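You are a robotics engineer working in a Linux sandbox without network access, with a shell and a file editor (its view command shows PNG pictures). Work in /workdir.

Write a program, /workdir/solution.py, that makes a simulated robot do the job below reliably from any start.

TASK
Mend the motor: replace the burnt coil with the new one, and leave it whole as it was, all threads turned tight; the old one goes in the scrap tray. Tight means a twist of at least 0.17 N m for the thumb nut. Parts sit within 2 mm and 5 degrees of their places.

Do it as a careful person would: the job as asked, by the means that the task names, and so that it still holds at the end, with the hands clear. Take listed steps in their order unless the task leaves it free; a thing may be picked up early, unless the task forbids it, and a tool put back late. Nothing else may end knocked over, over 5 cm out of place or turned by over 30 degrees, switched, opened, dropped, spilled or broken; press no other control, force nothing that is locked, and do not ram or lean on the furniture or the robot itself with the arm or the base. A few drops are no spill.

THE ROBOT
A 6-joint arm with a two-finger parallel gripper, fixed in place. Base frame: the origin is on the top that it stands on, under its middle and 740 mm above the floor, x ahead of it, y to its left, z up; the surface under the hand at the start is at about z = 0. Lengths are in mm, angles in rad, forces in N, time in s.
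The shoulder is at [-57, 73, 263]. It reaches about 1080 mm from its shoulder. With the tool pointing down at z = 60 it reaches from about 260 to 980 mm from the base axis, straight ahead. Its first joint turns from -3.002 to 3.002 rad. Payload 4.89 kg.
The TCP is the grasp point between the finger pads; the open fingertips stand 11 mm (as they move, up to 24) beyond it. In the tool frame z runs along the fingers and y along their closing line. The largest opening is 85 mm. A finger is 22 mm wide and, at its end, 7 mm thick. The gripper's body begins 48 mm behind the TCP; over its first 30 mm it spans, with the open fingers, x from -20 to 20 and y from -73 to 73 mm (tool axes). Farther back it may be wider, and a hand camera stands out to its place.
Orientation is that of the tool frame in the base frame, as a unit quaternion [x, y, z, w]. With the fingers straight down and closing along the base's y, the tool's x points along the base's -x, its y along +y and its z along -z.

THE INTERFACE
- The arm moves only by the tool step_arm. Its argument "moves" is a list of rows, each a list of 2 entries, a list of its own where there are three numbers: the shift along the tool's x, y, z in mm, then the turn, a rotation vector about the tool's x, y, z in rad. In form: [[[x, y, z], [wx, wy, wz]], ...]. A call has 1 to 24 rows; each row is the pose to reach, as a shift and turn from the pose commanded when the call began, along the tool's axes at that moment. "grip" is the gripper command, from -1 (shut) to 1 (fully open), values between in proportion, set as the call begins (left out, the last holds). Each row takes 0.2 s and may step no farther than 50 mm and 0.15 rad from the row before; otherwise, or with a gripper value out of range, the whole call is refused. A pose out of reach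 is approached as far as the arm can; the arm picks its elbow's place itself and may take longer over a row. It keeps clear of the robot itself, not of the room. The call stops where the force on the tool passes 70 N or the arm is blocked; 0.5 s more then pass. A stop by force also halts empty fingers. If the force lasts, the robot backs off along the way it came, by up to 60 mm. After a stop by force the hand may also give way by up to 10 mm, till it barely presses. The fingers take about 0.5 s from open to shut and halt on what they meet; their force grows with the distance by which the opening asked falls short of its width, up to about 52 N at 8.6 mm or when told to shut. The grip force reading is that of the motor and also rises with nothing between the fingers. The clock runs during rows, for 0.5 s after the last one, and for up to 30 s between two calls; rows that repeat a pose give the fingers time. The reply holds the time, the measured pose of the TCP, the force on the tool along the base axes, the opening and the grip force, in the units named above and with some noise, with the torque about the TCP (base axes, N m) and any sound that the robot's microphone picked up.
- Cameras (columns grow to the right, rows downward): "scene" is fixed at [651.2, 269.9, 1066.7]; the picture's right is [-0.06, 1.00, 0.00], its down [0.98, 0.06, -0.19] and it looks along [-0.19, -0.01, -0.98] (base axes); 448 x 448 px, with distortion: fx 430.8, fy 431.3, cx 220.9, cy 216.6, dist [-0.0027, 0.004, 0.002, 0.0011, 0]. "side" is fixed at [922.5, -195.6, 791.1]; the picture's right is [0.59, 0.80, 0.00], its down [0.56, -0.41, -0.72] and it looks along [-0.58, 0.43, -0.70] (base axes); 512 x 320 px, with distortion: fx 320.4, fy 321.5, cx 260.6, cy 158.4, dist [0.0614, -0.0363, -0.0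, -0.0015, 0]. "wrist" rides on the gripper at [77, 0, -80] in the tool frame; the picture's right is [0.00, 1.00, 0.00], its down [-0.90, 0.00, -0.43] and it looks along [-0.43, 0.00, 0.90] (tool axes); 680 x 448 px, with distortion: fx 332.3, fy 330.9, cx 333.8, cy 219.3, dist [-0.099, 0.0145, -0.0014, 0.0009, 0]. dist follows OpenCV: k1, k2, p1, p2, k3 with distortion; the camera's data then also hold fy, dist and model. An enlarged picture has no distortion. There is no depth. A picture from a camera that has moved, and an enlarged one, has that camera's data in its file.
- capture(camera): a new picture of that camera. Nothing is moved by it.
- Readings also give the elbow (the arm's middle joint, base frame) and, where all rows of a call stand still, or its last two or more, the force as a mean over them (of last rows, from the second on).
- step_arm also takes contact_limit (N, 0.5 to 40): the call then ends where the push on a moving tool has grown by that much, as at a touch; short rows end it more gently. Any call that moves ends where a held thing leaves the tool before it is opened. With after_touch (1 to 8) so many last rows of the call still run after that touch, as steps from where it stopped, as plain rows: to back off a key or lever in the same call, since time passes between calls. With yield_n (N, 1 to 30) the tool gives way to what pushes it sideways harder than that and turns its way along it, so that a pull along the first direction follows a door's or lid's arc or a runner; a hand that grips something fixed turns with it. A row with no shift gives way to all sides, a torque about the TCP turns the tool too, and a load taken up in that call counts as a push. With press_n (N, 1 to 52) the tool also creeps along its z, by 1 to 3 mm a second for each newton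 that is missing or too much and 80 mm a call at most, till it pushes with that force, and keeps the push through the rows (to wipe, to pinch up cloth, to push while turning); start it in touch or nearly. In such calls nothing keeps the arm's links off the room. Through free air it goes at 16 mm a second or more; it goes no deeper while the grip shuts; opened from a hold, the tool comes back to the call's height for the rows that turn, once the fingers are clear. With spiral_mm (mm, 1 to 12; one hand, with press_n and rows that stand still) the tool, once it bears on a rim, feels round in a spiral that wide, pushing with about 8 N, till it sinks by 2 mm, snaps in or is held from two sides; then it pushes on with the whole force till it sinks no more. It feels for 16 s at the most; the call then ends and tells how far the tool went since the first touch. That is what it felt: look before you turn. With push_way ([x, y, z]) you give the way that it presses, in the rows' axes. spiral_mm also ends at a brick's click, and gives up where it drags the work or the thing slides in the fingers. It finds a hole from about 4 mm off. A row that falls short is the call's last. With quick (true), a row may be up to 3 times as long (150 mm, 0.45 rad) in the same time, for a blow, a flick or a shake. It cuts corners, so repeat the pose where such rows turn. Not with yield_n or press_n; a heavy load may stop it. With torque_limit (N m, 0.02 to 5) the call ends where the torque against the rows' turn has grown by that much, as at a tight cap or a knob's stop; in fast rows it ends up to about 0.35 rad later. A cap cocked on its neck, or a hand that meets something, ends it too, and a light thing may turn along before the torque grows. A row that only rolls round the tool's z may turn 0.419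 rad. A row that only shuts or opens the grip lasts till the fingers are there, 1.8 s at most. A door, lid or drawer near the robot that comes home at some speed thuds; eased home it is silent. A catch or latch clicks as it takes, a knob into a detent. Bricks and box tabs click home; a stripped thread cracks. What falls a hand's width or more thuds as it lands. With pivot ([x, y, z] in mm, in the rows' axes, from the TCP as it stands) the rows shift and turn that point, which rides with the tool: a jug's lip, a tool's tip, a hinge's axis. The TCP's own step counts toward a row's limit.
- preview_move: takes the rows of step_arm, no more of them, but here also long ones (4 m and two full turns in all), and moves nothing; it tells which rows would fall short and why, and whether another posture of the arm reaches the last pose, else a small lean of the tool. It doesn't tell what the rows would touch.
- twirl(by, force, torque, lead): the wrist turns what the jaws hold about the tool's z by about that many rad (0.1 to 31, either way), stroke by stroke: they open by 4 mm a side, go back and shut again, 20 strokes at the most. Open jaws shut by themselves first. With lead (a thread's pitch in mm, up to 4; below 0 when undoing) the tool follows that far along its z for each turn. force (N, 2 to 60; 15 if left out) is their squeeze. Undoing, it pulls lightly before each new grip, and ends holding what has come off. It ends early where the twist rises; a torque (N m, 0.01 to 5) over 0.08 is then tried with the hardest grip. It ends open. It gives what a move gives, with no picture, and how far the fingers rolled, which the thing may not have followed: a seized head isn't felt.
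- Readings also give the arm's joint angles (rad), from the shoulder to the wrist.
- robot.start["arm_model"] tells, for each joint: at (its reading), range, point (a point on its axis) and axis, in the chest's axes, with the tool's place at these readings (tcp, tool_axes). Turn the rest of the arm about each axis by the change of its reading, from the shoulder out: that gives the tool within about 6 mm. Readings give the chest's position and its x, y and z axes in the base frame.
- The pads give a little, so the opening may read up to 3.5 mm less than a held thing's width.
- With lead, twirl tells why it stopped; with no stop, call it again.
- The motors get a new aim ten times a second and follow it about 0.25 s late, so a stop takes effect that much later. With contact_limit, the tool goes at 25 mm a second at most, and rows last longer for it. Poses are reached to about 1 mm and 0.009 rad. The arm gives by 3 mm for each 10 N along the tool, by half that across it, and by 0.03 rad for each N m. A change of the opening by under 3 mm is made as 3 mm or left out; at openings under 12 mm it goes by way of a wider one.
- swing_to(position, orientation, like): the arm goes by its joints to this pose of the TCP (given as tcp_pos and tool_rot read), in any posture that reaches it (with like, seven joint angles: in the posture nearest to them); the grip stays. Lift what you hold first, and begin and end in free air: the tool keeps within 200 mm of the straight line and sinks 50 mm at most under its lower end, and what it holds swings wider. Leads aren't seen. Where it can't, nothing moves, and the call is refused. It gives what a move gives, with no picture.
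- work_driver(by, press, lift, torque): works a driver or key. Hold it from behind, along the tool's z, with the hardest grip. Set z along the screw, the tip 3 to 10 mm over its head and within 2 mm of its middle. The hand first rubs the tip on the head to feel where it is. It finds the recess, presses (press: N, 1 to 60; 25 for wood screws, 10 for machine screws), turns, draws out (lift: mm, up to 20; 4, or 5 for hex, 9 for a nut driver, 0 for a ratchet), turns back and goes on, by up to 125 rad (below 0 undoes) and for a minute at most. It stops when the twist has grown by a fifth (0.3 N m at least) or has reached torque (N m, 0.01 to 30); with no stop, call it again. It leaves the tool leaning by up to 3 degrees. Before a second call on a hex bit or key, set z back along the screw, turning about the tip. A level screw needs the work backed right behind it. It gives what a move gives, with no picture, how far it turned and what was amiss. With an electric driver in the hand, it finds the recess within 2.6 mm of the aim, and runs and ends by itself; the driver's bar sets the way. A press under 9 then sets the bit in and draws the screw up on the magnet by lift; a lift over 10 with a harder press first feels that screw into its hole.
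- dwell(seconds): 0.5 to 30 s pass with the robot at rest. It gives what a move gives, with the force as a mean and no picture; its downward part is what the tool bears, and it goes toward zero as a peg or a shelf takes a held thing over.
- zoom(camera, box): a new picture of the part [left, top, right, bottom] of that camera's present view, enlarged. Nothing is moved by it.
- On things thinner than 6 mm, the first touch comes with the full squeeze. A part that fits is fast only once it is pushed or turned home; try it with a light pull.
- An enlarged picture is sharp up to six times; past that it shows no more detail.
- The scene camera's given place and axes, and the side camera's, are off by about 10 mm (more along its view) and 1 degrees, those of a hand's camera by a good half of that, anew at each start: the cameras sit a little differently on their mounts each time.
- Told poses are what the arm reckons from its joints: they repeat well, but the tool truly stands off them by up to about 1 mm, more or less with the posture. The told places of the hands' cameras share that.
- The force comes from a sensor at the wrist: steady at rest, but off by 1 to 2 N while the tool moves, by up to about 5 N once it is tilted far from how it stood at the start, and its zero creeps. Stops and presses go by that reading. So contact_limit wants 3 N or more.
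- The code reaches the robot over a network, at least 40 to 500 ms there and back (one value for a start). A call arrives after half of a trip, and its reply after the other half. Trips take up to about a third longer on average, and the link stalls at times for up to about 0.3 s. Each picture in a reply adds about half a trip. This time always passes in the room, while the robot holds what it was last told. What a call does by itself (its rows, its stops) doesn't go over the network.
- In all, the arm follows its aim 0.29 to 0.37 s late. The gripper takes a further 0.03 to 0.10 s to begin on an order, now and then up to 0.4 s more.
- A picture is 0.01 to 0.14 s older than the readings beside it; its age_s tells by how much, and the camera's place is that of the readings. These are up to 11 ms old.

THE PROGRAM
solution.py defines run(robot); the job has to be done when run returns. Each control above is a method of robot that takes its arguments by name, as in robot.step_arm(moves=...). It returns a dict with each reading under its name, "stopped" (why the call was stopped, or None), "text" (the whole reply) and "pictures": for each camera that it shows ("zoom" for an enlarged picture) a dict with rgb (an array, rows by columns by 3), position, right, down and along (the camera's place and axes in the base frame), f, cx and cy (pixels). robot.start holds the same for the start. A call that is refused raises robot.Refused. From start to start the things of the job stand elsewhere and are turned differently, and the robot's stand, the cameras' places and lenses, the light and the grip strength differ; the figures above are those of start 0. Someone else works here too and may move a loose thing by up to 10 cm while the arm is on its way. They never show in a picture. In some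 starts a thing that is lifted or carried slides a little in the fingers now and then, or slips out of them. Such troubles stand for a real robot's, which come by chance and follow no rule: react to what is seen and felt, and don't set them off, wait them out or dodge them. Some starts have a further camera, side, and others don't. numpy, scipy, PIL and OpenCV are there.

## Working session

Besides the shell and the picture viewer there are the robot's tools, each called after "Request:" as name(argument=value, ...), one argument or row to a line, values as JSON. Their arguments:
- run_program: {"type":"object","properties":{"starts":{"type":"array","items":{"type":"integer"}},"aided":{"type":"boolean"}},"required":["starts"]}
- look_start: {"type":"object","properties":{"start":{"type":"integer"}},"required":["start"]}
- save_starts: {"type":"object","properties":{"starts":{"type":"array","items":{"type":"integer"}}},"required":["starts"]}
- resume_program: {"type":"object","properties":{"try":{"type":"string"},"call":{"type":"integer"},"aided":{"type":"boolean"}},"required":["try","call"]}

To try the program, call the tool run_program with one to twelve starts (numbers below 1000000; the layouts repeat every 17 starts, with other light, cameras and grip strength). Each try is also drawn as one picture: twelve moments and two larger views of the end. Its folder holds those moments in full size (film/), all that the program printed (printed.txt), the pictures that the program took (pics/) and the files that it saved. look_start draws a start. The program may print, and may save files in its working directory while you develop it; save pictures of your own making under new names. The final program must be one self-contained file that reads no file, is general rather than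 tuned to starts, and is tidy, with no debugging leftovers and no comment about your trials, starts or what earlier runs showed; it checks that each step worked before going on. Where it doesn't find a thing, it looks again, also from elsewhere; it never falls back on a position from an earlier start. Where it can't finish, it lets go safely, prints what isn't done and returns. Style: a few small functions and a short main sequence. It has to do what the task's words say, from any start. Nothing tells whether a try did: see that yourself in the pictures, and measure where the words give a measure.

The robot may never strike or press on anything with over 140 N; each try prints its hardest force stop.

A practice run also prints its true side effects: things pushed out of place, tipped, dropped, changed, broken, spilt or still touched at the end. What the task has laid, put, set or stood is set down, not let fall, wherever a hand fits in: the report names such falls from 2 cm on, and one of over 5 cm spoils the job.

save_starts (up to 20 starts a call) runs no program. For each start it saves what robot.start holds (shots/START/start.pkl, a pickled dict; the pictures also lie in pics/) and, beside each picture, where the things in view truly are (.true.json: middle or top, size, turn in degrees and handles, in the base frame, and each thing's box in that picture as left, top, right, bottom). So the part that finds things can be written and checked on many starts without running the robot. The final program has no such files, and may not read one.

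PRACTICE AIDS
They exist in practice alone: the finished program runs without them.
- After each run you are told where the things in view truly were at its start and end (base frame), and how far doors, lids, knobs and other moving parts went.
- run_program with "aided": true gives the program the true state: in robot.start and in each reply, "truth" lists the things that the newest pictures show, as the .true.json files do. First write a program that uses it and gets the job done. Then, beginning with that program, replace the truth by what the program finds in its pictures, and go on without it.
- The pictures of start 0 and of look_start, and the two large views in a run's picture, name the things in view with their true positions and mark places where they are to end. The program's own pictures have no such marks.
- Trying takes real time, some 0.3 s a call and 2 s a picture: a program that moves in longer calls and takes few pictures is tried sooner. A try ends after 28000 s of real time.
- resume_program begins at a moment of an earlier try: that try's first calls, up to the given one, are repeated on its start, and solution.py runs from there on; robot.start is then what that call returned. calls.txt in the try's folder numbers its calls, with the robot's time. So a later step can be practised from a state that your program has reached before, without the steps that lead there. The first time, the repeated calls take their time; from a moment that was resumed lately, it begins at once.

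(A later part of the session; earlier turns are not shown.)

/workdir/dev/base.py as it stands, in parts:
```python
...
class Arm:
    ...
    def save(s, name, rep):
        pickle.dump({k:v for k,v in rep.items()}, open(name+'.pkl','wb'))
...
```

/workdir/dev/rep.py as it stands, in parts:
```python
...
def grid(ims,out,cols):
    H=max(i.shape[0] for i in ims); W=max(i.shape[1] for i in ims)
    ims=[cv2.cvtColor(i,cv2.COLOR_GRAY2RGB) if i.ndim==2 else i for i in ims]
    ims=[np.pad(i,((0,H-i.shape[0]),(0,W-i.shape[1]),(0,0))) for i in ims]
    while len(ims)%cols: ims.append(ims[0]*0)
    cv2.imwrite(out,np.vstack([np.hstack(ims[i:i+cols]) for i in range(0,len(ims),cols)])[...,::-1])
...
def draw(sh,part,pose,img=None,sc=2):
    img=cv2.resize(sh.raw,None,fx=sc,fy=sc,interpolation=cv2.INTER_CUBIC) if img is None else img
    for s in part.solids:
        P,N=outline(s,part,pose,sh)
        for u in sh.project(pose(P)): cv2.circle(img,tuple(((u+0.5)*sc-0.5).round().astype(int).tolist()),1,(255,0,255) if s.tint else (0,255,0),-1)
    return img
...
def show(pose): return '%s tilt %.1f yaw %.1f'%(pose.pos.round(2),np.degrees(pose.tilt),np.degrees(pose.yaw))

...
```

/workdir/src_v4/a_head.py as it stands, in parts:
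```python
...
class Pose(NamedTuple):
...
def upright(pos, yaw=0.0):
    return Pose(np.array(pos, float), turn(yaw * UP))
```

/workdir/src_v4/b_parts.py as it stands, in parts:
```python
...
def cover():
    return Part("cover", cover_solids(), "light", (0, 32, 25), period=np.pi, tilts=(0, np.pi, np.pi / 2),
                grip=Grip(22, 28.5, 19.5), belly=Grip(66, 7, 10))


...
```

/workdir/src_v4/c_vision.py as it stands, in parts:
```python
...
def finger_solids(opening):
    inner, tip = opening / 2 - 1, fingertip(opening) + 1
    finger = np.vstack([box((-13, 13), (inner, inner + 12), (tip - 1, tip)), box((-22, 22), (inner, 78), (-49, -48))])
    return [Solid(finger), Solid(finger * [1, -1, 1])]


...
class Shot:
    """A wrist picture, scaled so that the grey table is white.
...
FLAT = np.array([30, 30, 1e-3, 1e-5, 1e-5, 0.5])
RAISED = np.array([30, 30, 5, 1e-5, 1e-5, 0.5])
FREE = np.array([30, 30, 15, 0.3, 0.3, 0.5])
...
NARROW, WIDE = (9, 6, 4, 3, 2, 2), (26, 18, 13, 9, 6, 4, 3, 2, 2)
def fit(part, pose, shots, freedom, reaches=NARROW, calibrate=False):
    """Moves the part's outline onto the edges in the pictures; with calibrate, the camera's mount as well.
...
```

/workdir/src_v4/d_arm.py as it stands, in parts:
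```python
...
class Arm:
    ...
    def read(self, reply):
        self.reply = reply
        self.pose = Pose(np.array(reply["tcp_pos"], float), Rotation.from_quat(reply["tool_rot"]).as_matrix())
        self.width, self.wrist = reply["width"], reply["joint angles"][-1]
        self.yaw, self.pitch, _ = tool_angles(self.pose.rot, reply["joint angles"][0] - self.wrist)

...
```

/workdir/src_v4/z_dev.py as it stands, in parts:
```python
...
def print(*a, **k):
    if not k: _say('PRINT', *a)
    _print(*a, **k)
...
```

View /tmp/m1035.png

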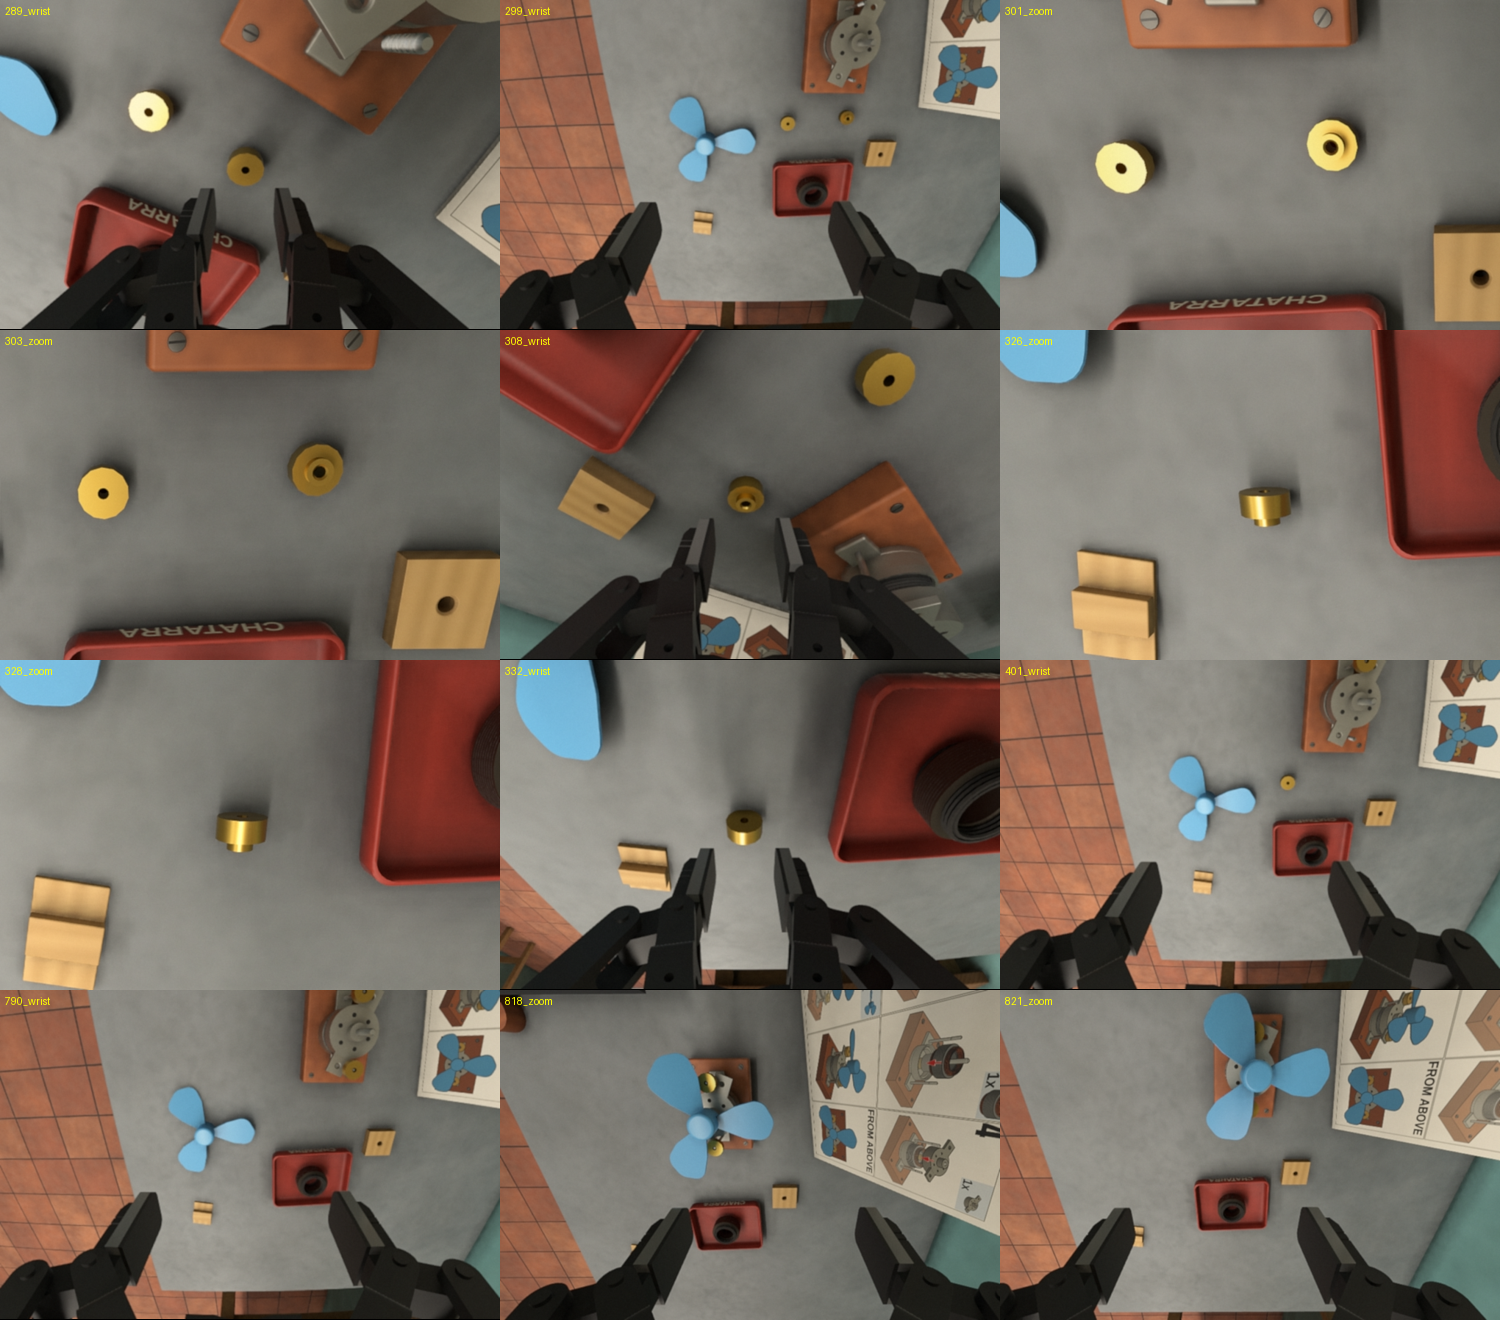

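```bash
cd /workdir; python3 -c "
from PIL import Image, ImageDraw
import glob
fs=['243_zoom','248_wrist','250_zoom','252_zoom','256_wrist','276_zoom','278_zoom','280_wrist']
ims=[Image.open(f'runs/065_start1035/pics/{f}.png').convert('RGB') for f in fs]
W=600
ims=[i.resize((W,int(i.size[1]*W/i.size[0]))) for i in ims]
H=max(i.size[1] for i in ims)
m=Image.new('RGB',(3*W,3*H))
for k,i in enumerate(ims):
    ImageDraw.Draw(i).text((5,5),fs[k],fill='yellow'); m.paste(i,((k%3)*W,(k//3)*H))
m.save('/tmp/m1035b.png')
"; sed -n 215,262p runs/065_start1035/calls.txt | tr '\n' ';'; cat runs/065_start1035/pics/256_wrist.json; cat src/z_dev.py; cat dev/x17.py; cat dev/mkres.py dev/rbase.py
```

```text
215 430.6 s step_arm;216 432.2 s step_arm;217 432.4 s capture;218 436.7 s step_arm;219 437.9 s step_arm;220 439.6 s step_arm;221 440.8 s step_arm;222 443.2 s step_arm;223 444.8 s step_arm;224 446.6 s step_arm;225 447.9 s step_arm;226 453.1 s step_arm;227 456.2 s step_arm;228 470.5 s step_arm;229 471.7 s step_arm;230 475.4 s step_arm;231 476.8 s step_arm;232 478.5 s step_arm;233 480.5 s step_arm;234 482.1 s step_arm;235 482.3 s zoom;236 484.3 s step_arm;237 484.5 s zoom;238 486.7 s step_arm;239 486.9 s capture;240 489.4 s step_arm;241 489.6 s zoom;242 491.8 s step_arm;243 492.0 s zoom;244 493.1 s preview_move;245 495.1 s step_arm;246 496.8 s step_arm;247 496.9 s capture;248 501.2 s step_arm;249 502.4 s step_arm;250 504.1 s step_arm;251 505.2 s step_arm;252 506.4 s step_arm;253 508.2 s step_arm;254 510.0 s step_arm;255 511.6 s step_arm;256 513.7 s step_arm;257 513.8 s capture;258 516.4 s step_arm;259 516.6 s zoom;260 518.8 s step_arm;261 519.0 s zoom;262 521.2 s preview_move;{"position": [608.3, 53.9, 173.3], "right": [-0.0034, 1.0, 0.002], "down": [0.9012, 0.0022, 0.4335], "along": [0.4335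, 0.0033, -0.9012], "f": 332.3, "cx": 333.8, "cy": 219.3, "fy": 330.9, "dist": [-0.099, 0.0145, -0.0014, 0.0009, 0], "model": "radial", "age_s": 0.046}

# ================= development hooks =================
import pickle, time, functools
np.set_printoptions(suppress=True, precision=2, linewidth=200)
_log = open('log.txt', 'w', buffering=1)
_state = {'t': 0.0, 'calls': 0, 'truth': [], 'bench': None}
def _say(*a): print('%6.1f #%d' % (_state['t'], _state['calls']), *a, file=_log)
_print = print
def print(*a, **k):
    if not k: _say('PRINT', *a)
    _print(*a, **k)
def _show(p): return 'None' if p is None else '%s tilt %.1f yaw %.1f' % (p.pos, np.degrees(p.tilt), np.degrees(p.yaw))
class _Robot:
    def __init__(s, r): s._r = r; s.start = r.start; s.Refused = r.Refused
    def __getattr__(s, name):
        f = getattr(s._r, name)
        def g(**k):
            _state['calls'] += 1
            assert _state['t'] < _state.get('limit', 2000) and _state['calls'] < 3000, 'watchdog'
            r = f(**k)
            _state['t'] = r.get('t', _state['t'])
            if name == 'step_arm':
                heard = [l for l in r['text'].split('\n') if 'heard' in l or 'spiral' in l or 'felt' in l or 'sank' in l]
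                _say('   step', len(k['moves']), {a: (round(b, 2) if isinstance(b, float) else b) for a, b in k.items() if a != 'moves'}, r['tcp_pos'], 'j6', r['joint angles'][-1], 'F', r['ft_force'], 'Tz', r['ft_torque'][2], 'w', r['width'], (r['stopped'] or '')[:70], heard or '')
            if name == 'twirl':
                _say('  twirl', k, r['tcp_pos'], r.get('fingers rolled'), r['stopped'], [l for l in r['text'].split('\n') if 'heard' in l] or '')
            if name in ('capture', 'zoom'):
                _state['truth'] = r.get('truth', []); _state['pic'] = r['pictures']['wrist' if name == 'capture' else 'zoom']
            return r
        return g
def _truth(name):
    return ' | '.join('%s tilt %s yaw %s z %s' % (t.get('centre'), t.get('tilt'), t.get('yaw'), t.get('foot_top_z')) for t in _state['truth'] if name.split()[-1] in t['name'] and (name.split()[-1] != 'coil' or name in t['name']))
_shots = []
_look = Arm.look
def _look2(self, screens=(), **k):
    s = _look(self, screens, **k); s.call = _state['calls']
    names = {id(p.solids): p.name for p in _state['bench'].parts}
    _shots.append(dict(call=s.call, screens=[(tuple(q), names.get(id(so), 'motor')) for q, so in screens], at=k.get('at'), cam={k: v for k, v in _state['pic'].items() if k != 'rgb'}, tool=tuple(self.pose), width=self.width, mount=self.mount.copy(), truth=_state['truth'], load=self.load and self.load.name, hold=self.load and tuple(self.hold)))
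    return s
Arm.look = _look2
_sightings = sightings
def sightings(part, shots, *a, **k):
    r = _sightings(part, shots, *a, **k)
    _say('  sight', part.name, [s.call for s in shots], '; '.join('%s %.2f' % (_show(p), s) for p, s in r[:3]))
    return r
_fit = fit
def fit(*a, **k):
    r = _fit(*a, **k); _state['score'] = r[1]
    if k.get('calibrate'): _say('  calib', _show(r[0]), round(r[1], 2), a[2][0].mount[:3], np.degrees(a[2][0].mount[3:]))
    return r
def _wrap(owner, name, post):
    f = owner[name] if isinstance(owner, dict) else getattr(owner, name)
    @functools.wraps(f)
    def g(*a, **k):
        r = f(*a, **k); post(r, *a); return r
    if isinstance(owner, dict): owner[name] = g
    else: setattr(owner, name, g)
_wrap(Bench, 'examine', lambda r, b, part, *a: _say(' examine', part.name, _show(r), 'mid', r and part.middle(r), 'TRUE', _truth(part.name)))
_wrap(Bench, 'best_grasp', lambda r, b, part, pose, grip: _say(' grasp', part.name, r[0], np.degrees(r[1:])))
_wrap(globals(), 'tighten', lambda r, b, n, g: _say(' tighten', n.home.pos[0].round(), g, np.round(r, 2), 'j6', b.arm.wrist))
_wrap(Bench, 'descend', lambda r, b, *a: r.any() and _say(' descend short', r))
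_wrap(Bench, 'set_down', lambda r, b, place, yaw, pitch: _say(' set', place, np.degrees([yaw, pitch])))
_attempt = attempt
def attempt(bench, step, *args):
    _state['bench'] = bench
    _say('STEP', step.__name__, *[getattr(a, 'name', '') for a in args])
    try: return _attempt(bench, step, *args)
    finally: pickle.dump(_shots, open('shots.pkl', 'wb'))
_run = run
def run(robot):
    try: _run(_Robot(robot))
    except Exception as e:
        import traceback; _say('CRASH', traceback.format_exc()); _print('CRASH', repr(e)[:150]); return
    if _state['bench'] and 'truth' in robot.start:
        arm = _state['bench'].arm; arm.look()
        for n in ('propeller', 'nut', 'cover', 'new coil', 'rotor'): _say('END', n, _truth(n))


_state['limit'] = 6000
def _things(bench):
    arm = bench.arm
    arm.rise(CLEAR); arm.roll(-arm.wrist); bench.view(bench.cover, bench.motor.pos, 230)
    for nut in bench.nuts:
        for t in _state['truth']:
            if t['name'] == 'thumb nut' and abs(t['centre'][0] - nut.home.pos[0]) < 10:
                nut.true_yaw = t['yaw']; nut.pose = upright(nut.home.pos, np.radians(t['yaw'] + 22.5))
    return ' '.join('%s %s:%s/%s' % (t['name'][-5:], t['centre'], t['yaw'], t['tilt']) for t in _state['truth'] if t['name'] in ('thumb nut', 'motor cover', 'new coil', 'motor rotor'))
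def _probe(bench, label, goal=FIRM, reads=0):
    arm = bench.arm
    for nut in bench.nuts:
        straddle(bench, nut, NUT_SEAT, wrap(nut.pose.yaw - bench.motor.yaw, FACET))
        zero, first, rs, out = arm.reply["ft_torque"][2], arm.yaw, [], []
        arm.shut(nut); narrowest, flats = arm.width, arm.yaw
        for count in range(40):
            arm.step([(ZERO, 0.025 * UP)] * 2); rs.append(arm.reply["ft_torque"][2] - zero)
            for _ in range(reads): arm.step([STILL] * 2); rs.append(arm.reply["ft_torque"][2] - zero)
            out.append('%.0f%s' % (100 * np.mean(rs[-1 - reads:]), "'" if arm.width > 23.5 else ''))
            if arm.width < narrowest + 0.2: narrowest, flats = min(narrowest, arm.width), arm.yaw
            if count > 3 and np.mean(rs[-8 - reads:]) > (TIGHT if arm.width > narrowest + 0.6 else goal): break
        arm.jaws(LOOSE); nut.pose = upright(nut.home.pos, flats)
        print('PROBE', label, '%.2f:' % (first - flats), ' '.join(out))
    print('     ', _things(bench).split('cover')[1])
def _press(bench, force, off=ZERO, top=SHAFT_TOP):
    arm = bench.arm; top = level(bench.motor.pos + off, top + fingertip(0))
    arm.travel(top + 12 * UP, 0.0, opening=0)
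    arm.move(top - 3 * UP, stride=1.5, contact_limit=4)
    for f in (25, force): arm.step([STILL] * 8, press_n=f)
    arm.rise(CLEAR); arm.jaws(34)

_tighten = tighten
_rounds = []
def tighten(bench, nut, goal):
    r = _tighten(bench, nut, goal); _rounds.append('%.2f/%.2f' % r); return r
def _experiment(bench):
    print('rounds', ' '.join(_rounds))
    bench.arm.robot.dwell(seconds=30)
    attempt(bench, remove, bench.propeller)
    _things(bench)
    _probe(bench, 'final')
_plan = plan
def plan(bench): return _plan(bench) + [('x', _experiment)]
import sys, pickle, re, numpy as np
# usage: mkres.py dir:call ...  -> prints a table for the resume base
rows = []
for a in sys.argv[1:]:
    d, c = a.split(':'); c = int(c)
    shots = pickle.load(open(f'/workdir/runs/{d}/shots.pkl', 'rb'))
    log = open(f'/workdir/runs/{d}/log.txt').read().split('\n')
    t = float([l for l in log if f' #{c} ' in l][0].split()[0])
    calib = [l for l in log if ' calib ' in l][-1]
    m = [float(x) for x in re.search(r'\[(.*?)\]', calib).group(1).split()]
    yaw = float(re.search(r'yaw (\S+)', calib).group(1))
    prop = [l for l in log if 'examine propeller [' in l and int(l.split('#')[1].split()[0]) > c][0]
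    p = [float(x) for x in re.search(r'\[(.*?)\]', prop).group(1).split()]; py = float(re.search(r'yaw (\S+)', prop).group(1))
    rows.append((t, m[:2], yaw, shots[-1]['mount'].round(5).tolist(), p, py))
print('_TABLE =', rows)


_state['limit'] = 6000
def _things(bench):
    arm = bench.arm
    arm.rise(CLEAR); arm.roll(-arm.wrist); bench.view(bench.cover, bench.motor.pos, 230)
    for nut in bench.nuts:
        for t in _state['truth']:
            if t['name'] == 'thumb nut' and abs(t['centre'][0] - nut.home.pos[0]) < 10:
                nut.true_yaw = t['yaw']; nut.pose = upright(nut.home.pos, np.radians(t['yaw'] + 22.5))
    return ' '.join('%s %s:%s/%s' % (t['name'][-5:], t['centre'], t['yaw'], t['tilt']) for t in _state['truth'] if t['name'] in ('thumb nut', 'motor cover', 'new coil', 'motor rotor'))
def _probe(bench, label, order=1):
    print('PROBE', label, ' '.join('%.2f/%.2f' % tighten(bench, nut, FIRM) for nut in bench.nuts[::order]))
def _restore(bench):
    t, m, yaw, mount, p, py = min(_TABLE, key=lambda r: abs(r[0] - bench.arm.robot.start['t']))
    bench.arm.mount[:] = mount
    motor = bench.motor = upright(np.array([*m, 0.0]), np.radians(yaw))
    for part, seat in {bench.cover: COVER_SEAT * UP, bench.new_coil: COIL_SEAT * UP, bench.propeller: PROPELLER_SEAT * UP,
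                       bench.nuts[0]: (-STUD, 0, NUT_SEAT), bench.nuts[1]: (STUD, 0, NUT_SEAT)}.items(): part.home = motor @ upright(seat)
    for part in (bench.cover, bench.new_coil, *bench.nuts): part.pose, part.mounted = part.home, True
    bench.propeller.pose = upright(p, np.radians(py))
    print('before', _things(bench))
def plan(bench): return [('r', _restore), ('x', _experiment)]
_run2 = run
def run(robot):
    robot.start = dict(robot.capture(camera='wrist'), **{k: v for k, v in robot.start.items() if k != 'pictures'})
    _run2(robot)
```

View /tmp/m1035b.png

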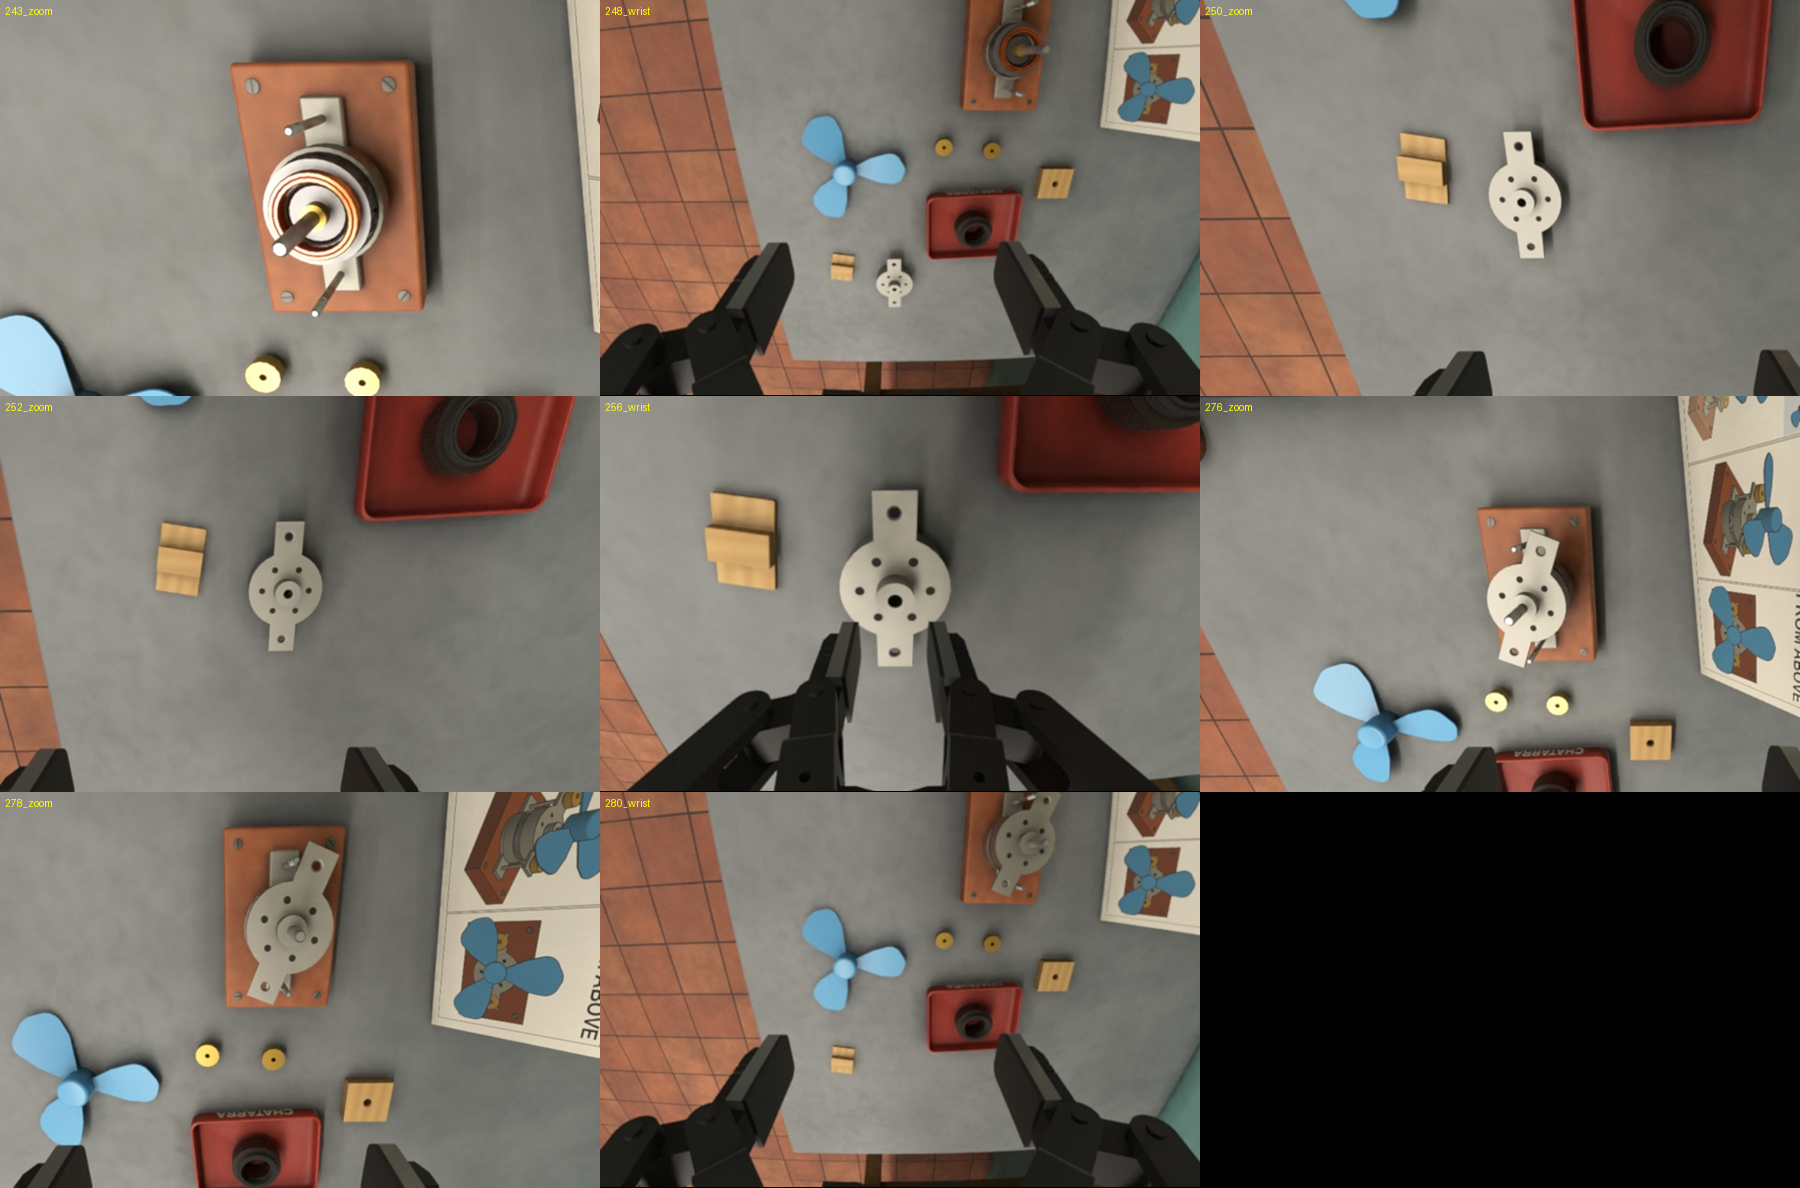

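```bash
cd /workdir; cat dev/peek.py; cat > solution.py <<'EOF'
def run(robot):
    s = robot.start
    print(s['text'][:900])
    r = robot.capture(camera='wrist')
    print(r['tcp_pos'], r['tool_rot'], r['ft_force'], r['width'])
    for t in r.get('truth', []):
        if 'cover' in t['name']:
            print({k: t.get(k) for k in ('name', 'centre', 'yaw', 'tilt', 'foot_top_z')})
EOF
```

```text
def run(robot):
    tcp = np.array(robot.start['tcp_pos'])
    for cam in ('side', 'scene'):
        try: p = robot.capture(camera=cam)['pictures'][cam]
        except robot.Refused: continue
        s = camera_pose(p).inverse()(tcp); u = s[:2] / s[2] * p['f'] + [p['cx'], p['cy']]
        size = np.array(p['rgb'].shape[1::-1]); c = np.clip(u - size / 6, 0, size - size / 3)
        robot.zoom(camera=cam, box=np.r_[c, c + size / 3].astype(int).tolist())
    robot.capture(camera='wrist')
```

Request:
resume_program(
  try="065_start1035",
  call=225,
  aided=true,
)

```text
start 1035: the program crashed; ended at 448 s after 1 calls; force stops 0; side effects: motor cover is still touched; picture: runs/066_start1035/film.png
truly, at the start (base frame, mm): new coil middle [327.0, 75.0, 20.0], turned 76.0 degrees; motor cover middle [300.0, 200.0, 81.0], turned 0.0 degrees; thumb nut middle [254.0, 200.0, 93.0], turned 0.0 degrees; thumb nut middle [346.0, 200.0, 93.0], turned 0.0 degrees; fan propeller middle [299.0, 214.0, 134.0], turned 0.0 degrees; burnt coil middle [300.0, 200.0, 58.0], turned 0.0 degrees; motor scrap top [565.0, 184.0, 4.0], turned -88.0 degrees; washer rest middle [660.0, -40.0, 7.0], turned -9.0 degrees
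truly, at the end (base frame, mm): motor rotor middle [300.0, 200.0, 86.0], turned 1.0 degrees; new coil middle [300.0, 200.0, 58.0], turned 76.0 degrees; motor cover middle [300.0, 200.0, 162.0], turned -6.0 degrees; thumb nut middle [436.0, 201.0, 8.0], turned -67.0 degrees; thumb nut middle [431.0, 130.0, 8.0], turned -113.0 degrees; fan propeller middle [464.0, -1.0, 18.0], turned 1.0 degrees; burnt coil middle [565.0, 184.0, 24.0], turned 0.0 degrees; motor scrap top [565.0, 184.0, 4.0], turned -88.0 degrees; fan motor leaflet middle [179.0, 433.0, 133.0], turned 8.0 degrees; rotor stand middle [490.0, 310.0, 8.0], turned 0.0 degrees; scrap tray middle [565.0, 184.0, 13.0], turned -88.0 degrees; pivot block middle [160.0, -120.0, 15.0], turned -14.0 degrees
t: 447.9
tcp_pos: [300.7, 200.2, 192.5]
tool_rot: [-0.001, 1.0, -0.001, -0.001]
ft_force: [1.0, 0.4, -1.0]
ft_torque: [-0.04, 0.14, 0.01]
width: 21.6
gripper_force: 48.7
joint angles: [0.253, -0.316, 0.0, 2.52, 2.204, 1.573, 0.25]
elbow: [-69.8, -25.9, 667.0]
joints allow a turn about the tool's z of: [2.793, -3.316]
chest position: [0.0, 0.2, 263.0]
chest axes: [[1.0, 0.0, 0.0], [0.0, 1.0, 0.0], [0.0, 0.0, 1.0]]
Traceback (most recent call last):
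  File "solution.py", line 5, in run
    print(r['tcp_pos'], r['tool_rot'], r['ft_force'], r['width'])
          ~^^^^^^^^^^^
KeyError: 'tcp_pos'
```

Request:
resume_program(
  try="065_start1035",
  call=227,
  aided=true,
)

```text
start 1035: the program crashed; ended at 457 s after 1 calls; force stops 0; side effects: motor cover is still touched; picture: runs/067_start1035/film.png
truly, at the start (base frame, mm): new coil middle [327.0, 75.0, 20.0], turned 76.0 degrees; motor cover middle [300.0, 200.0, 81.0], turned 0.0 degrees; thumb nut middle [254.0, 200.0, 93.0], turned 0.0 degrees; thumb nut middle [346.0, 200.0, 93.0], turned 0.0 degrees; fan propeller middle [299.0, 214.0, 134.0], turned 0.0 degrees; burnt coil middle [300.0, 200.0, 58.0], turned 0.0 degrees; motor scrap top [565.0, 184.0, 4.0], turned -88.0 degrees; washer rest middle [660.0, -40.0, 7.0], turned -9.0 degrees
truly, at the end (base frame, mm): motor rotor middle [300.0, 200.0, 86.0], turned 1.0 degrees; new coil middle [300.0, 200.0, 58.0], turned 76.0 degrees; motor cover middle [300.0, 200.0, 100.0], turned -6.0 degrees; thumb nut middle [436.0, 201.0, 8.0], turned -67.0 degrees; thumb nut middle [431.0, 130.0, 8.0], turned -113.0 degrees; fan propeller middle [464.0, -1.0, 18.0], turned 1.0 degrees; burnt coil middle [565.0, 184.0, 24.0], turned 0.0 degrees; motor scrap top [565.0, 184.0, 4.0], turned -88.0 degrees; rotor stand middle [490.0, 310.0, 8.0], turned 0.0 degrees; fan motor leaflet middle [179.0, 433.0, 133.0], turned 8.0 degrees; scrap tray middle [565.0, 184.0, 13.0], turned -88.0 degrees; pivot block middle [160.0, -120.0, 15.0], turned -14.0 degrees; washer rest middle [660.0, -40.0, 7.0], turned -9.0 degrees
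t: 456.2
tcp_pos: [300.8, 200.2, 129.8]
tool_rot: [-0.001, 1.0, -0.001, -0.001]
ft_force: [-0.2, -0.1, 1.0]
ft_torque: [0.01, 0.08, -0.01]
width: 21.6
gripper_force: 48.7
joint angles: [0.253, -0.124, 0.0, 2.618, 2.492, 1.573, 0.25]
elbow: [7.2, -5.9, 685.0]
joints allow a turn about the tool's z of: [2.793, -3.316]
chest position: [0.0, 0.2, 263.0]
chest axes: [[1.0, 0.0, 0.0], [0.0, 1.0, 0.0], [0.0, 0.0, 1.0]]
stopped in row 12: the force on the tool changed by as much as was asked; the commanded pose now lies on the row's line, as far along as the tool got
Traceback (most recent call last):
  File "solution.py", line 5, in run
    print(r['tcp_pos'], r['tool_rot'], r['ft_force'], r['width'])
          ~^^^^^^^^^^^
KeyError: 'tcp_pos'
```

Request:
resume_program(
  try="065_start1035",
  call=228,
  aided=true,
)

```text
start 1035: the program crashed; ended at 464 s after 1 calls; force stops 0; side effects: motor cover is still touched; picture: runs/068_start1035/film.png
truly, at the start (base frame, mm): new coil middle [327.0, 75.0, 20.0], turned 76.0 degrees; motor cover middle [300.0, 200.0, 81.0], turned 0.0 degrees; thumb nut middle [254.0, 200.0, 93.0], turned 0.0 degrees; thumb nut middle [346.0, 200.0, 93.0], turned 0.0 degrees; fan propeller middle [299.0, 214.0, 134.0], turned 0.0 degrees; burnt coil middle [300.0, 200.0, 58.0], turned 0.0 degrees; motor scrap top [565.0, 184.0, 4.0], turned -88.0 degrees; washer rest middle [660.0, -40.0, 7.0], turned -9.0 degrees
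truly, at the end (base frame, mm): motor rotor middle [300.0, 198.0, 86.0], turned 7.0 degrees; new coil middle [300.0, 200.0, 58.0], turned 77.0 degrees; motor cover middle [300.0, 198.0, 89.0], turned -22.0 degrees; thumb nut middle [436.0, 201.0, 8.0], turned -67.0 degrees; thumb nut middle [431.0, 130.0, 8.0], turned -113.0 degrees; fan propeller middle [464.0, -1.0, 18.0], turned 1.0 degrees; burnt coil middle [565.0, 184.0, 24.0], turned 0.0 degrees; motor scrap top [565.0, 184.0, 4.0], turned -88.0 degrees; rotor stand middle [490.0, 310.0, 8.0], turned 0.0 degrees; fan motor leaflet middle [179.0, 433.0, 133.0], turned 8.0 degrees; scrap tray middle [565.0, 184.0, 13.0], turned -88.0 degrees; pivot block middle [160.0, -120.0, 15.0], turned -14.0 degrees; washer rest middle [660.0, -40.0, 7.0], turned -9.0 degrees
t: 463.5
tcp_pos: [301.4, 197.1, 119.1]
tool_rot: [0.003, 1.0, 0.007, -0.004]
ft_force: [-0.2, 0.3, 0.4]
mean force: [-0.68, 0.08, 3.49]
ft_torque: [0.02, 0.0, 0.01]
width: 20.5
gripper_force: 49.2
joint angles: [0.229, -0.091, 0.0, 2.637, 2.541, 1.557, 0.234]
elbow: [21.0, -2.0, 686.0]
joints allow a turn about the tool's z of: [2.793, -3.142]
the tool went since the first touch: [0.5, -3.2, -10.7]
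chest position: [0.0, 0.2, 263.0]
chest axes: [[1.0, 0.0, 0.0], [0.0, 1.0, 0.0], [0.0, 0.0, 1.0]]
stopped in row 3: it sank and bears again, or is held from two sides; the commanded pose is now the measured one
Traceback (most recent call last):
  File "solution.py", line 5, in run
    print(r['tcp_pos'], r['tool_rot'], r['ft_force'], r['width'])
          ~^^^^^^^^^^^
KeyError: 'tcp_pos'
```

```bash
cd /workdir; cp final_v2.py solution.py
```

```text
(no output)
```

```bash
cd /workdir; ls runs/066_start1035/pics | tail -5; cat dev/drill.py | head -80; cat dev/rep.py | head -40
```

```text
267_wrist.json
267_wrist.png


# dev only: drop a part askew again and again, and fetch it each time
_state['limit'] = 2600
def _toss(bench, part, rng):
    arm = bench.arm
    spots = [s for s in bench.free_spots(part) if s[0] > 430] or list(bench.free_spots(part)); spot = spots[int(rng.integers(0, min(6, len(spots))))]
    pitch, yaw = rng.uniform(*PITCHES), rng.uniform(-1.2, 1.2)
    bench.carry(spot, yaw)
    arm.travel(level(spot, rng.uniform(*HEIGHTS[part.name])), yaw, pitch, over=0)
    arm.load = None; arm.jaws(85); part.pose = upright(level(spot))
    arm.move(level(arm.aim.pos, 260), yaw)
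    arm.look(); _say('DROP', part.name, round(np.degrees(pitch)), _truth(part.name))
def _drill(bench, part):
    rng = np.random.default_rng(int(bench.arm.robot.start['pictures']['wrist']['rgb'].sum()) % 100000)
    bench.map_table()
    for k in range(ROUNDS):
        t0 = _state['t']
        if not attempt(bench, fetch, part): _say('RESULT FAILED', part.name); return
        _say('RESULT ok', part.name, round(_state['t'] - t0))
        if k < ROUNDS - 1 and _state['t'] < 1500: _toss(bench, part, rng)
        else: break
    bench.park()
_plan = plan
def plan(bench):
    kind = KINDS[int(bench.arm.robot.start['pictures']['wrist']['rgb'].sum()) % len(KINDS)]
    n, part = {'p': (3, bench.propeller), 'k': (3, bench.new_coil), 'n': (4, bench.nuts[0]), 'c': (6, bench.cover)}[kind]
    return _plan(bench)[:n] + [('x', _drill, part)]
ROUNDS, PITCHES = 7, (0.6, 1.45)
HEIGHTS = {'thumb nut': (90, 150), 'cover': (100, 160), 'new coil': (80, 100), 'propeller': (140, 200)}
KINDS = 'pknnc'
import sys,time,glob,pickle; sys.path.insert(0,'/workdir/dev')
exec(''.join(open(f).read() for f in sorted(glob.glob('/workdir/src/[a-f]_*.py'))))
np.set_printoptions(suppress=True, precision=2, linewidth=200)
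def grid(ims,out,cols):
    H=max(i.shape[0] for i in ims); W=max(i.shape[1] for i in ims)
    ims=[cv2.cvtColor(i,cv2.COLOR_GRAY2RGB) if i.ndim==2 else i for i in ims]
    ims=[np.pad(i,((0,H-i.shape[0]),(0,W-i.shape[1]),(0,0))) for i in ims]
    while len(ims)%cols: ims.append(ims[0]*0)
    cv2.imwrite(out,np.vstack([np.hstack(ims[i:i+cols]) for i in range(0,len(ims),cols)])[...,::-1])
SOLIDS={p.name:p.solids for p in (propeller(),thumb_nut(),cover(),new_coil(),burnt_coil(),scrap_tray())}; SOLIDS['motor']=motor_solids()+backdrop_solids()
class Run:
    def __init__(s,name):
        s.dir=glob.glob('/workdir/runs/'+name+('' if name.endswith('/') else '*'))[0] if not name.startswith('/') else name
        s.meta={m['call']:m for m in pickle.load(open(s.dir+'/shots.pkl','rb'))}
        s.files=dict(zip(sorted(s.meta),sorted([f for f in glob.glob(s.dir+'/pics/*_wrist.png')+glob.glob(s.dir+'/pics/*_zoom.png') if '/000_' not in f],key=lambda f:int(f.split('/')[-1].split('_')[0]))))
    def shot(s,c,mount=None,screens=None):
        m=s.meta[c]; p=dict(m['cam']); p['rgb']=cv2.imread(s.files[c])[...,::-1]
        scr=[(Pose(*m['tool']),finger_solids(m['width']))]+(screens if screens is not None else [(Pose(*q),SOLIDS[n]) for q,n in m.get('screens',[])])
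        sh=Shot(p,m['mount'].copy() if mount is None else mount,scr,max(1,p['f']/s.meta[min(s.meta)]['cam']['f']*1.08) if m['at'] is not None else 1); sh.tool=Pose(*m['tool']); sh.meta=m; sh.raw=p['rgb']; return sh
def draw(sh,part,pose,img=None,sc=2):
    img=cv2.resize(sh.raw,None,fx=sc,fy=sc,interpolation=cv2.INTER_CUBIC) if img is None else img
    for s in part.solids:
        P,N=outline(s,part,pose,sh)
        for u in sh.project(pose(P)): cv2.circle(img,tuple(((u+0.5)*sc-0.5).round().astype(int).tolist()),1,(255,0,255) if s.tint else (0,255,0),-1)
    return img
def crop(sh,part,pose,size=400,half=None):
    u=sh.project(pose(part.corners)); c=(u.min(0)+u.max(0))/2; h=half or max(np.ptp(u,axis=0))*0.65+4; sc=size/(2*h)
    A=np.array([[sc,0,size/2-c[0]*sc],[0,sc,size/2-c[1]*sc]]); img=cv2.warpAffine(sh.raw,A,(size,size),flags=cv2.INTER_CUBIC)
    for s in part.solids:
        P,N=outline(s,part,pose,sh)
        for v in sh.project(pose(P)): cv2.circle(img,tuple((A@np.r_[v,1]).round().astype(int).tolist()),1,(255,0,255) if s.tint else (0,255,0),-1)
    return img
def show(pose): return '%s tilt %.1f yaw %.1f'%(pose.pos.round(2),np.degrees(pose.tilt),np.degrees(pose.yaw))

MAKE={'new coil':new_coil,'burnt coil':burnt_coil,'motor cover':cover,'thumb nut':thumb_nut,'fan propeller':propeller,'scrap tray':scrap_tray}
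def true_pose(t):
    part=MAKE[t['name']](); y=np.radians(t['yaw'])
    if t['tilt']>5: return None
    c=np.array(t['centre'],float)
    if t['name']=='fan propeller':
```

View /workdir/runs/066_start1035/pics/267_wrist.png

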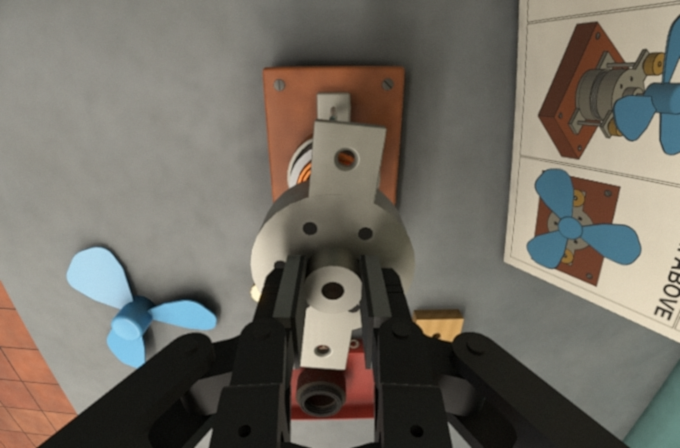

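```bash
cd /workdir; cat > dev/t4.py <<'EOF'
exec(open('/workdir/dev/rep.py').read())
import json
def load(path, tool, width, screens=(), zoom=1, mount=None):
    p=json.load(open(path+'.json')); p['rgb']=cv2.imread(path+'.png')[...,::-1]
    sh=Shot(p,np.zeros(6) if mount is None else mount,[(tool,finger_solids(width)),*screens],zoom); sh.raw=p['rgb']; return sh
tool=Pose(np.array([300.7,200.2,192.5]),Rotation.from_quat([-0.001,1,-0.001,-0.001]).as_matrix())
sh=load('/workdir/runs/066_start1035/pics/267_wrist',tool,21.6)
part=cover(); g=upright([300.5,200.2,192.5-48])
ims=[draw(sh,part,g,sc=1.3)]
for fr,name in ((FLAT,'flat'),(RAISED,'raised'),(FREE,'free')):
  for re in (WIDE,WIDE[2:]):
    p,s=fit(part,g,[sh],fr,re); print(name,re[0],show(p),round(s,2))
  ims.append(draw(sh,part,p,sc=1.3))
grid(ims,'/tmp/o.png',2)
EOF
python3 dev/t4.py
```

```text
flat 26 [297.14 198.92 144.5 ] tilt 0.0 yaw -6.1 0.32
flat 13 [297.24 199.25 144.5 ] tilt 0.0 yaw -5.2 0.33
raised 26 [299.99 199.45 139.35] tilt 0.0 yaw -5.8 0.79
raised 13 [299.99 199.45 139.35] tilt 0.0 yaw -5.8 0.79
free 26 [300.08 199.38 139.28] tilt 0.2 yaw -5.9 0.78
free 13 [300.08 199.38 139.28] tilt 0.2 yaw -5.9 0.78
```

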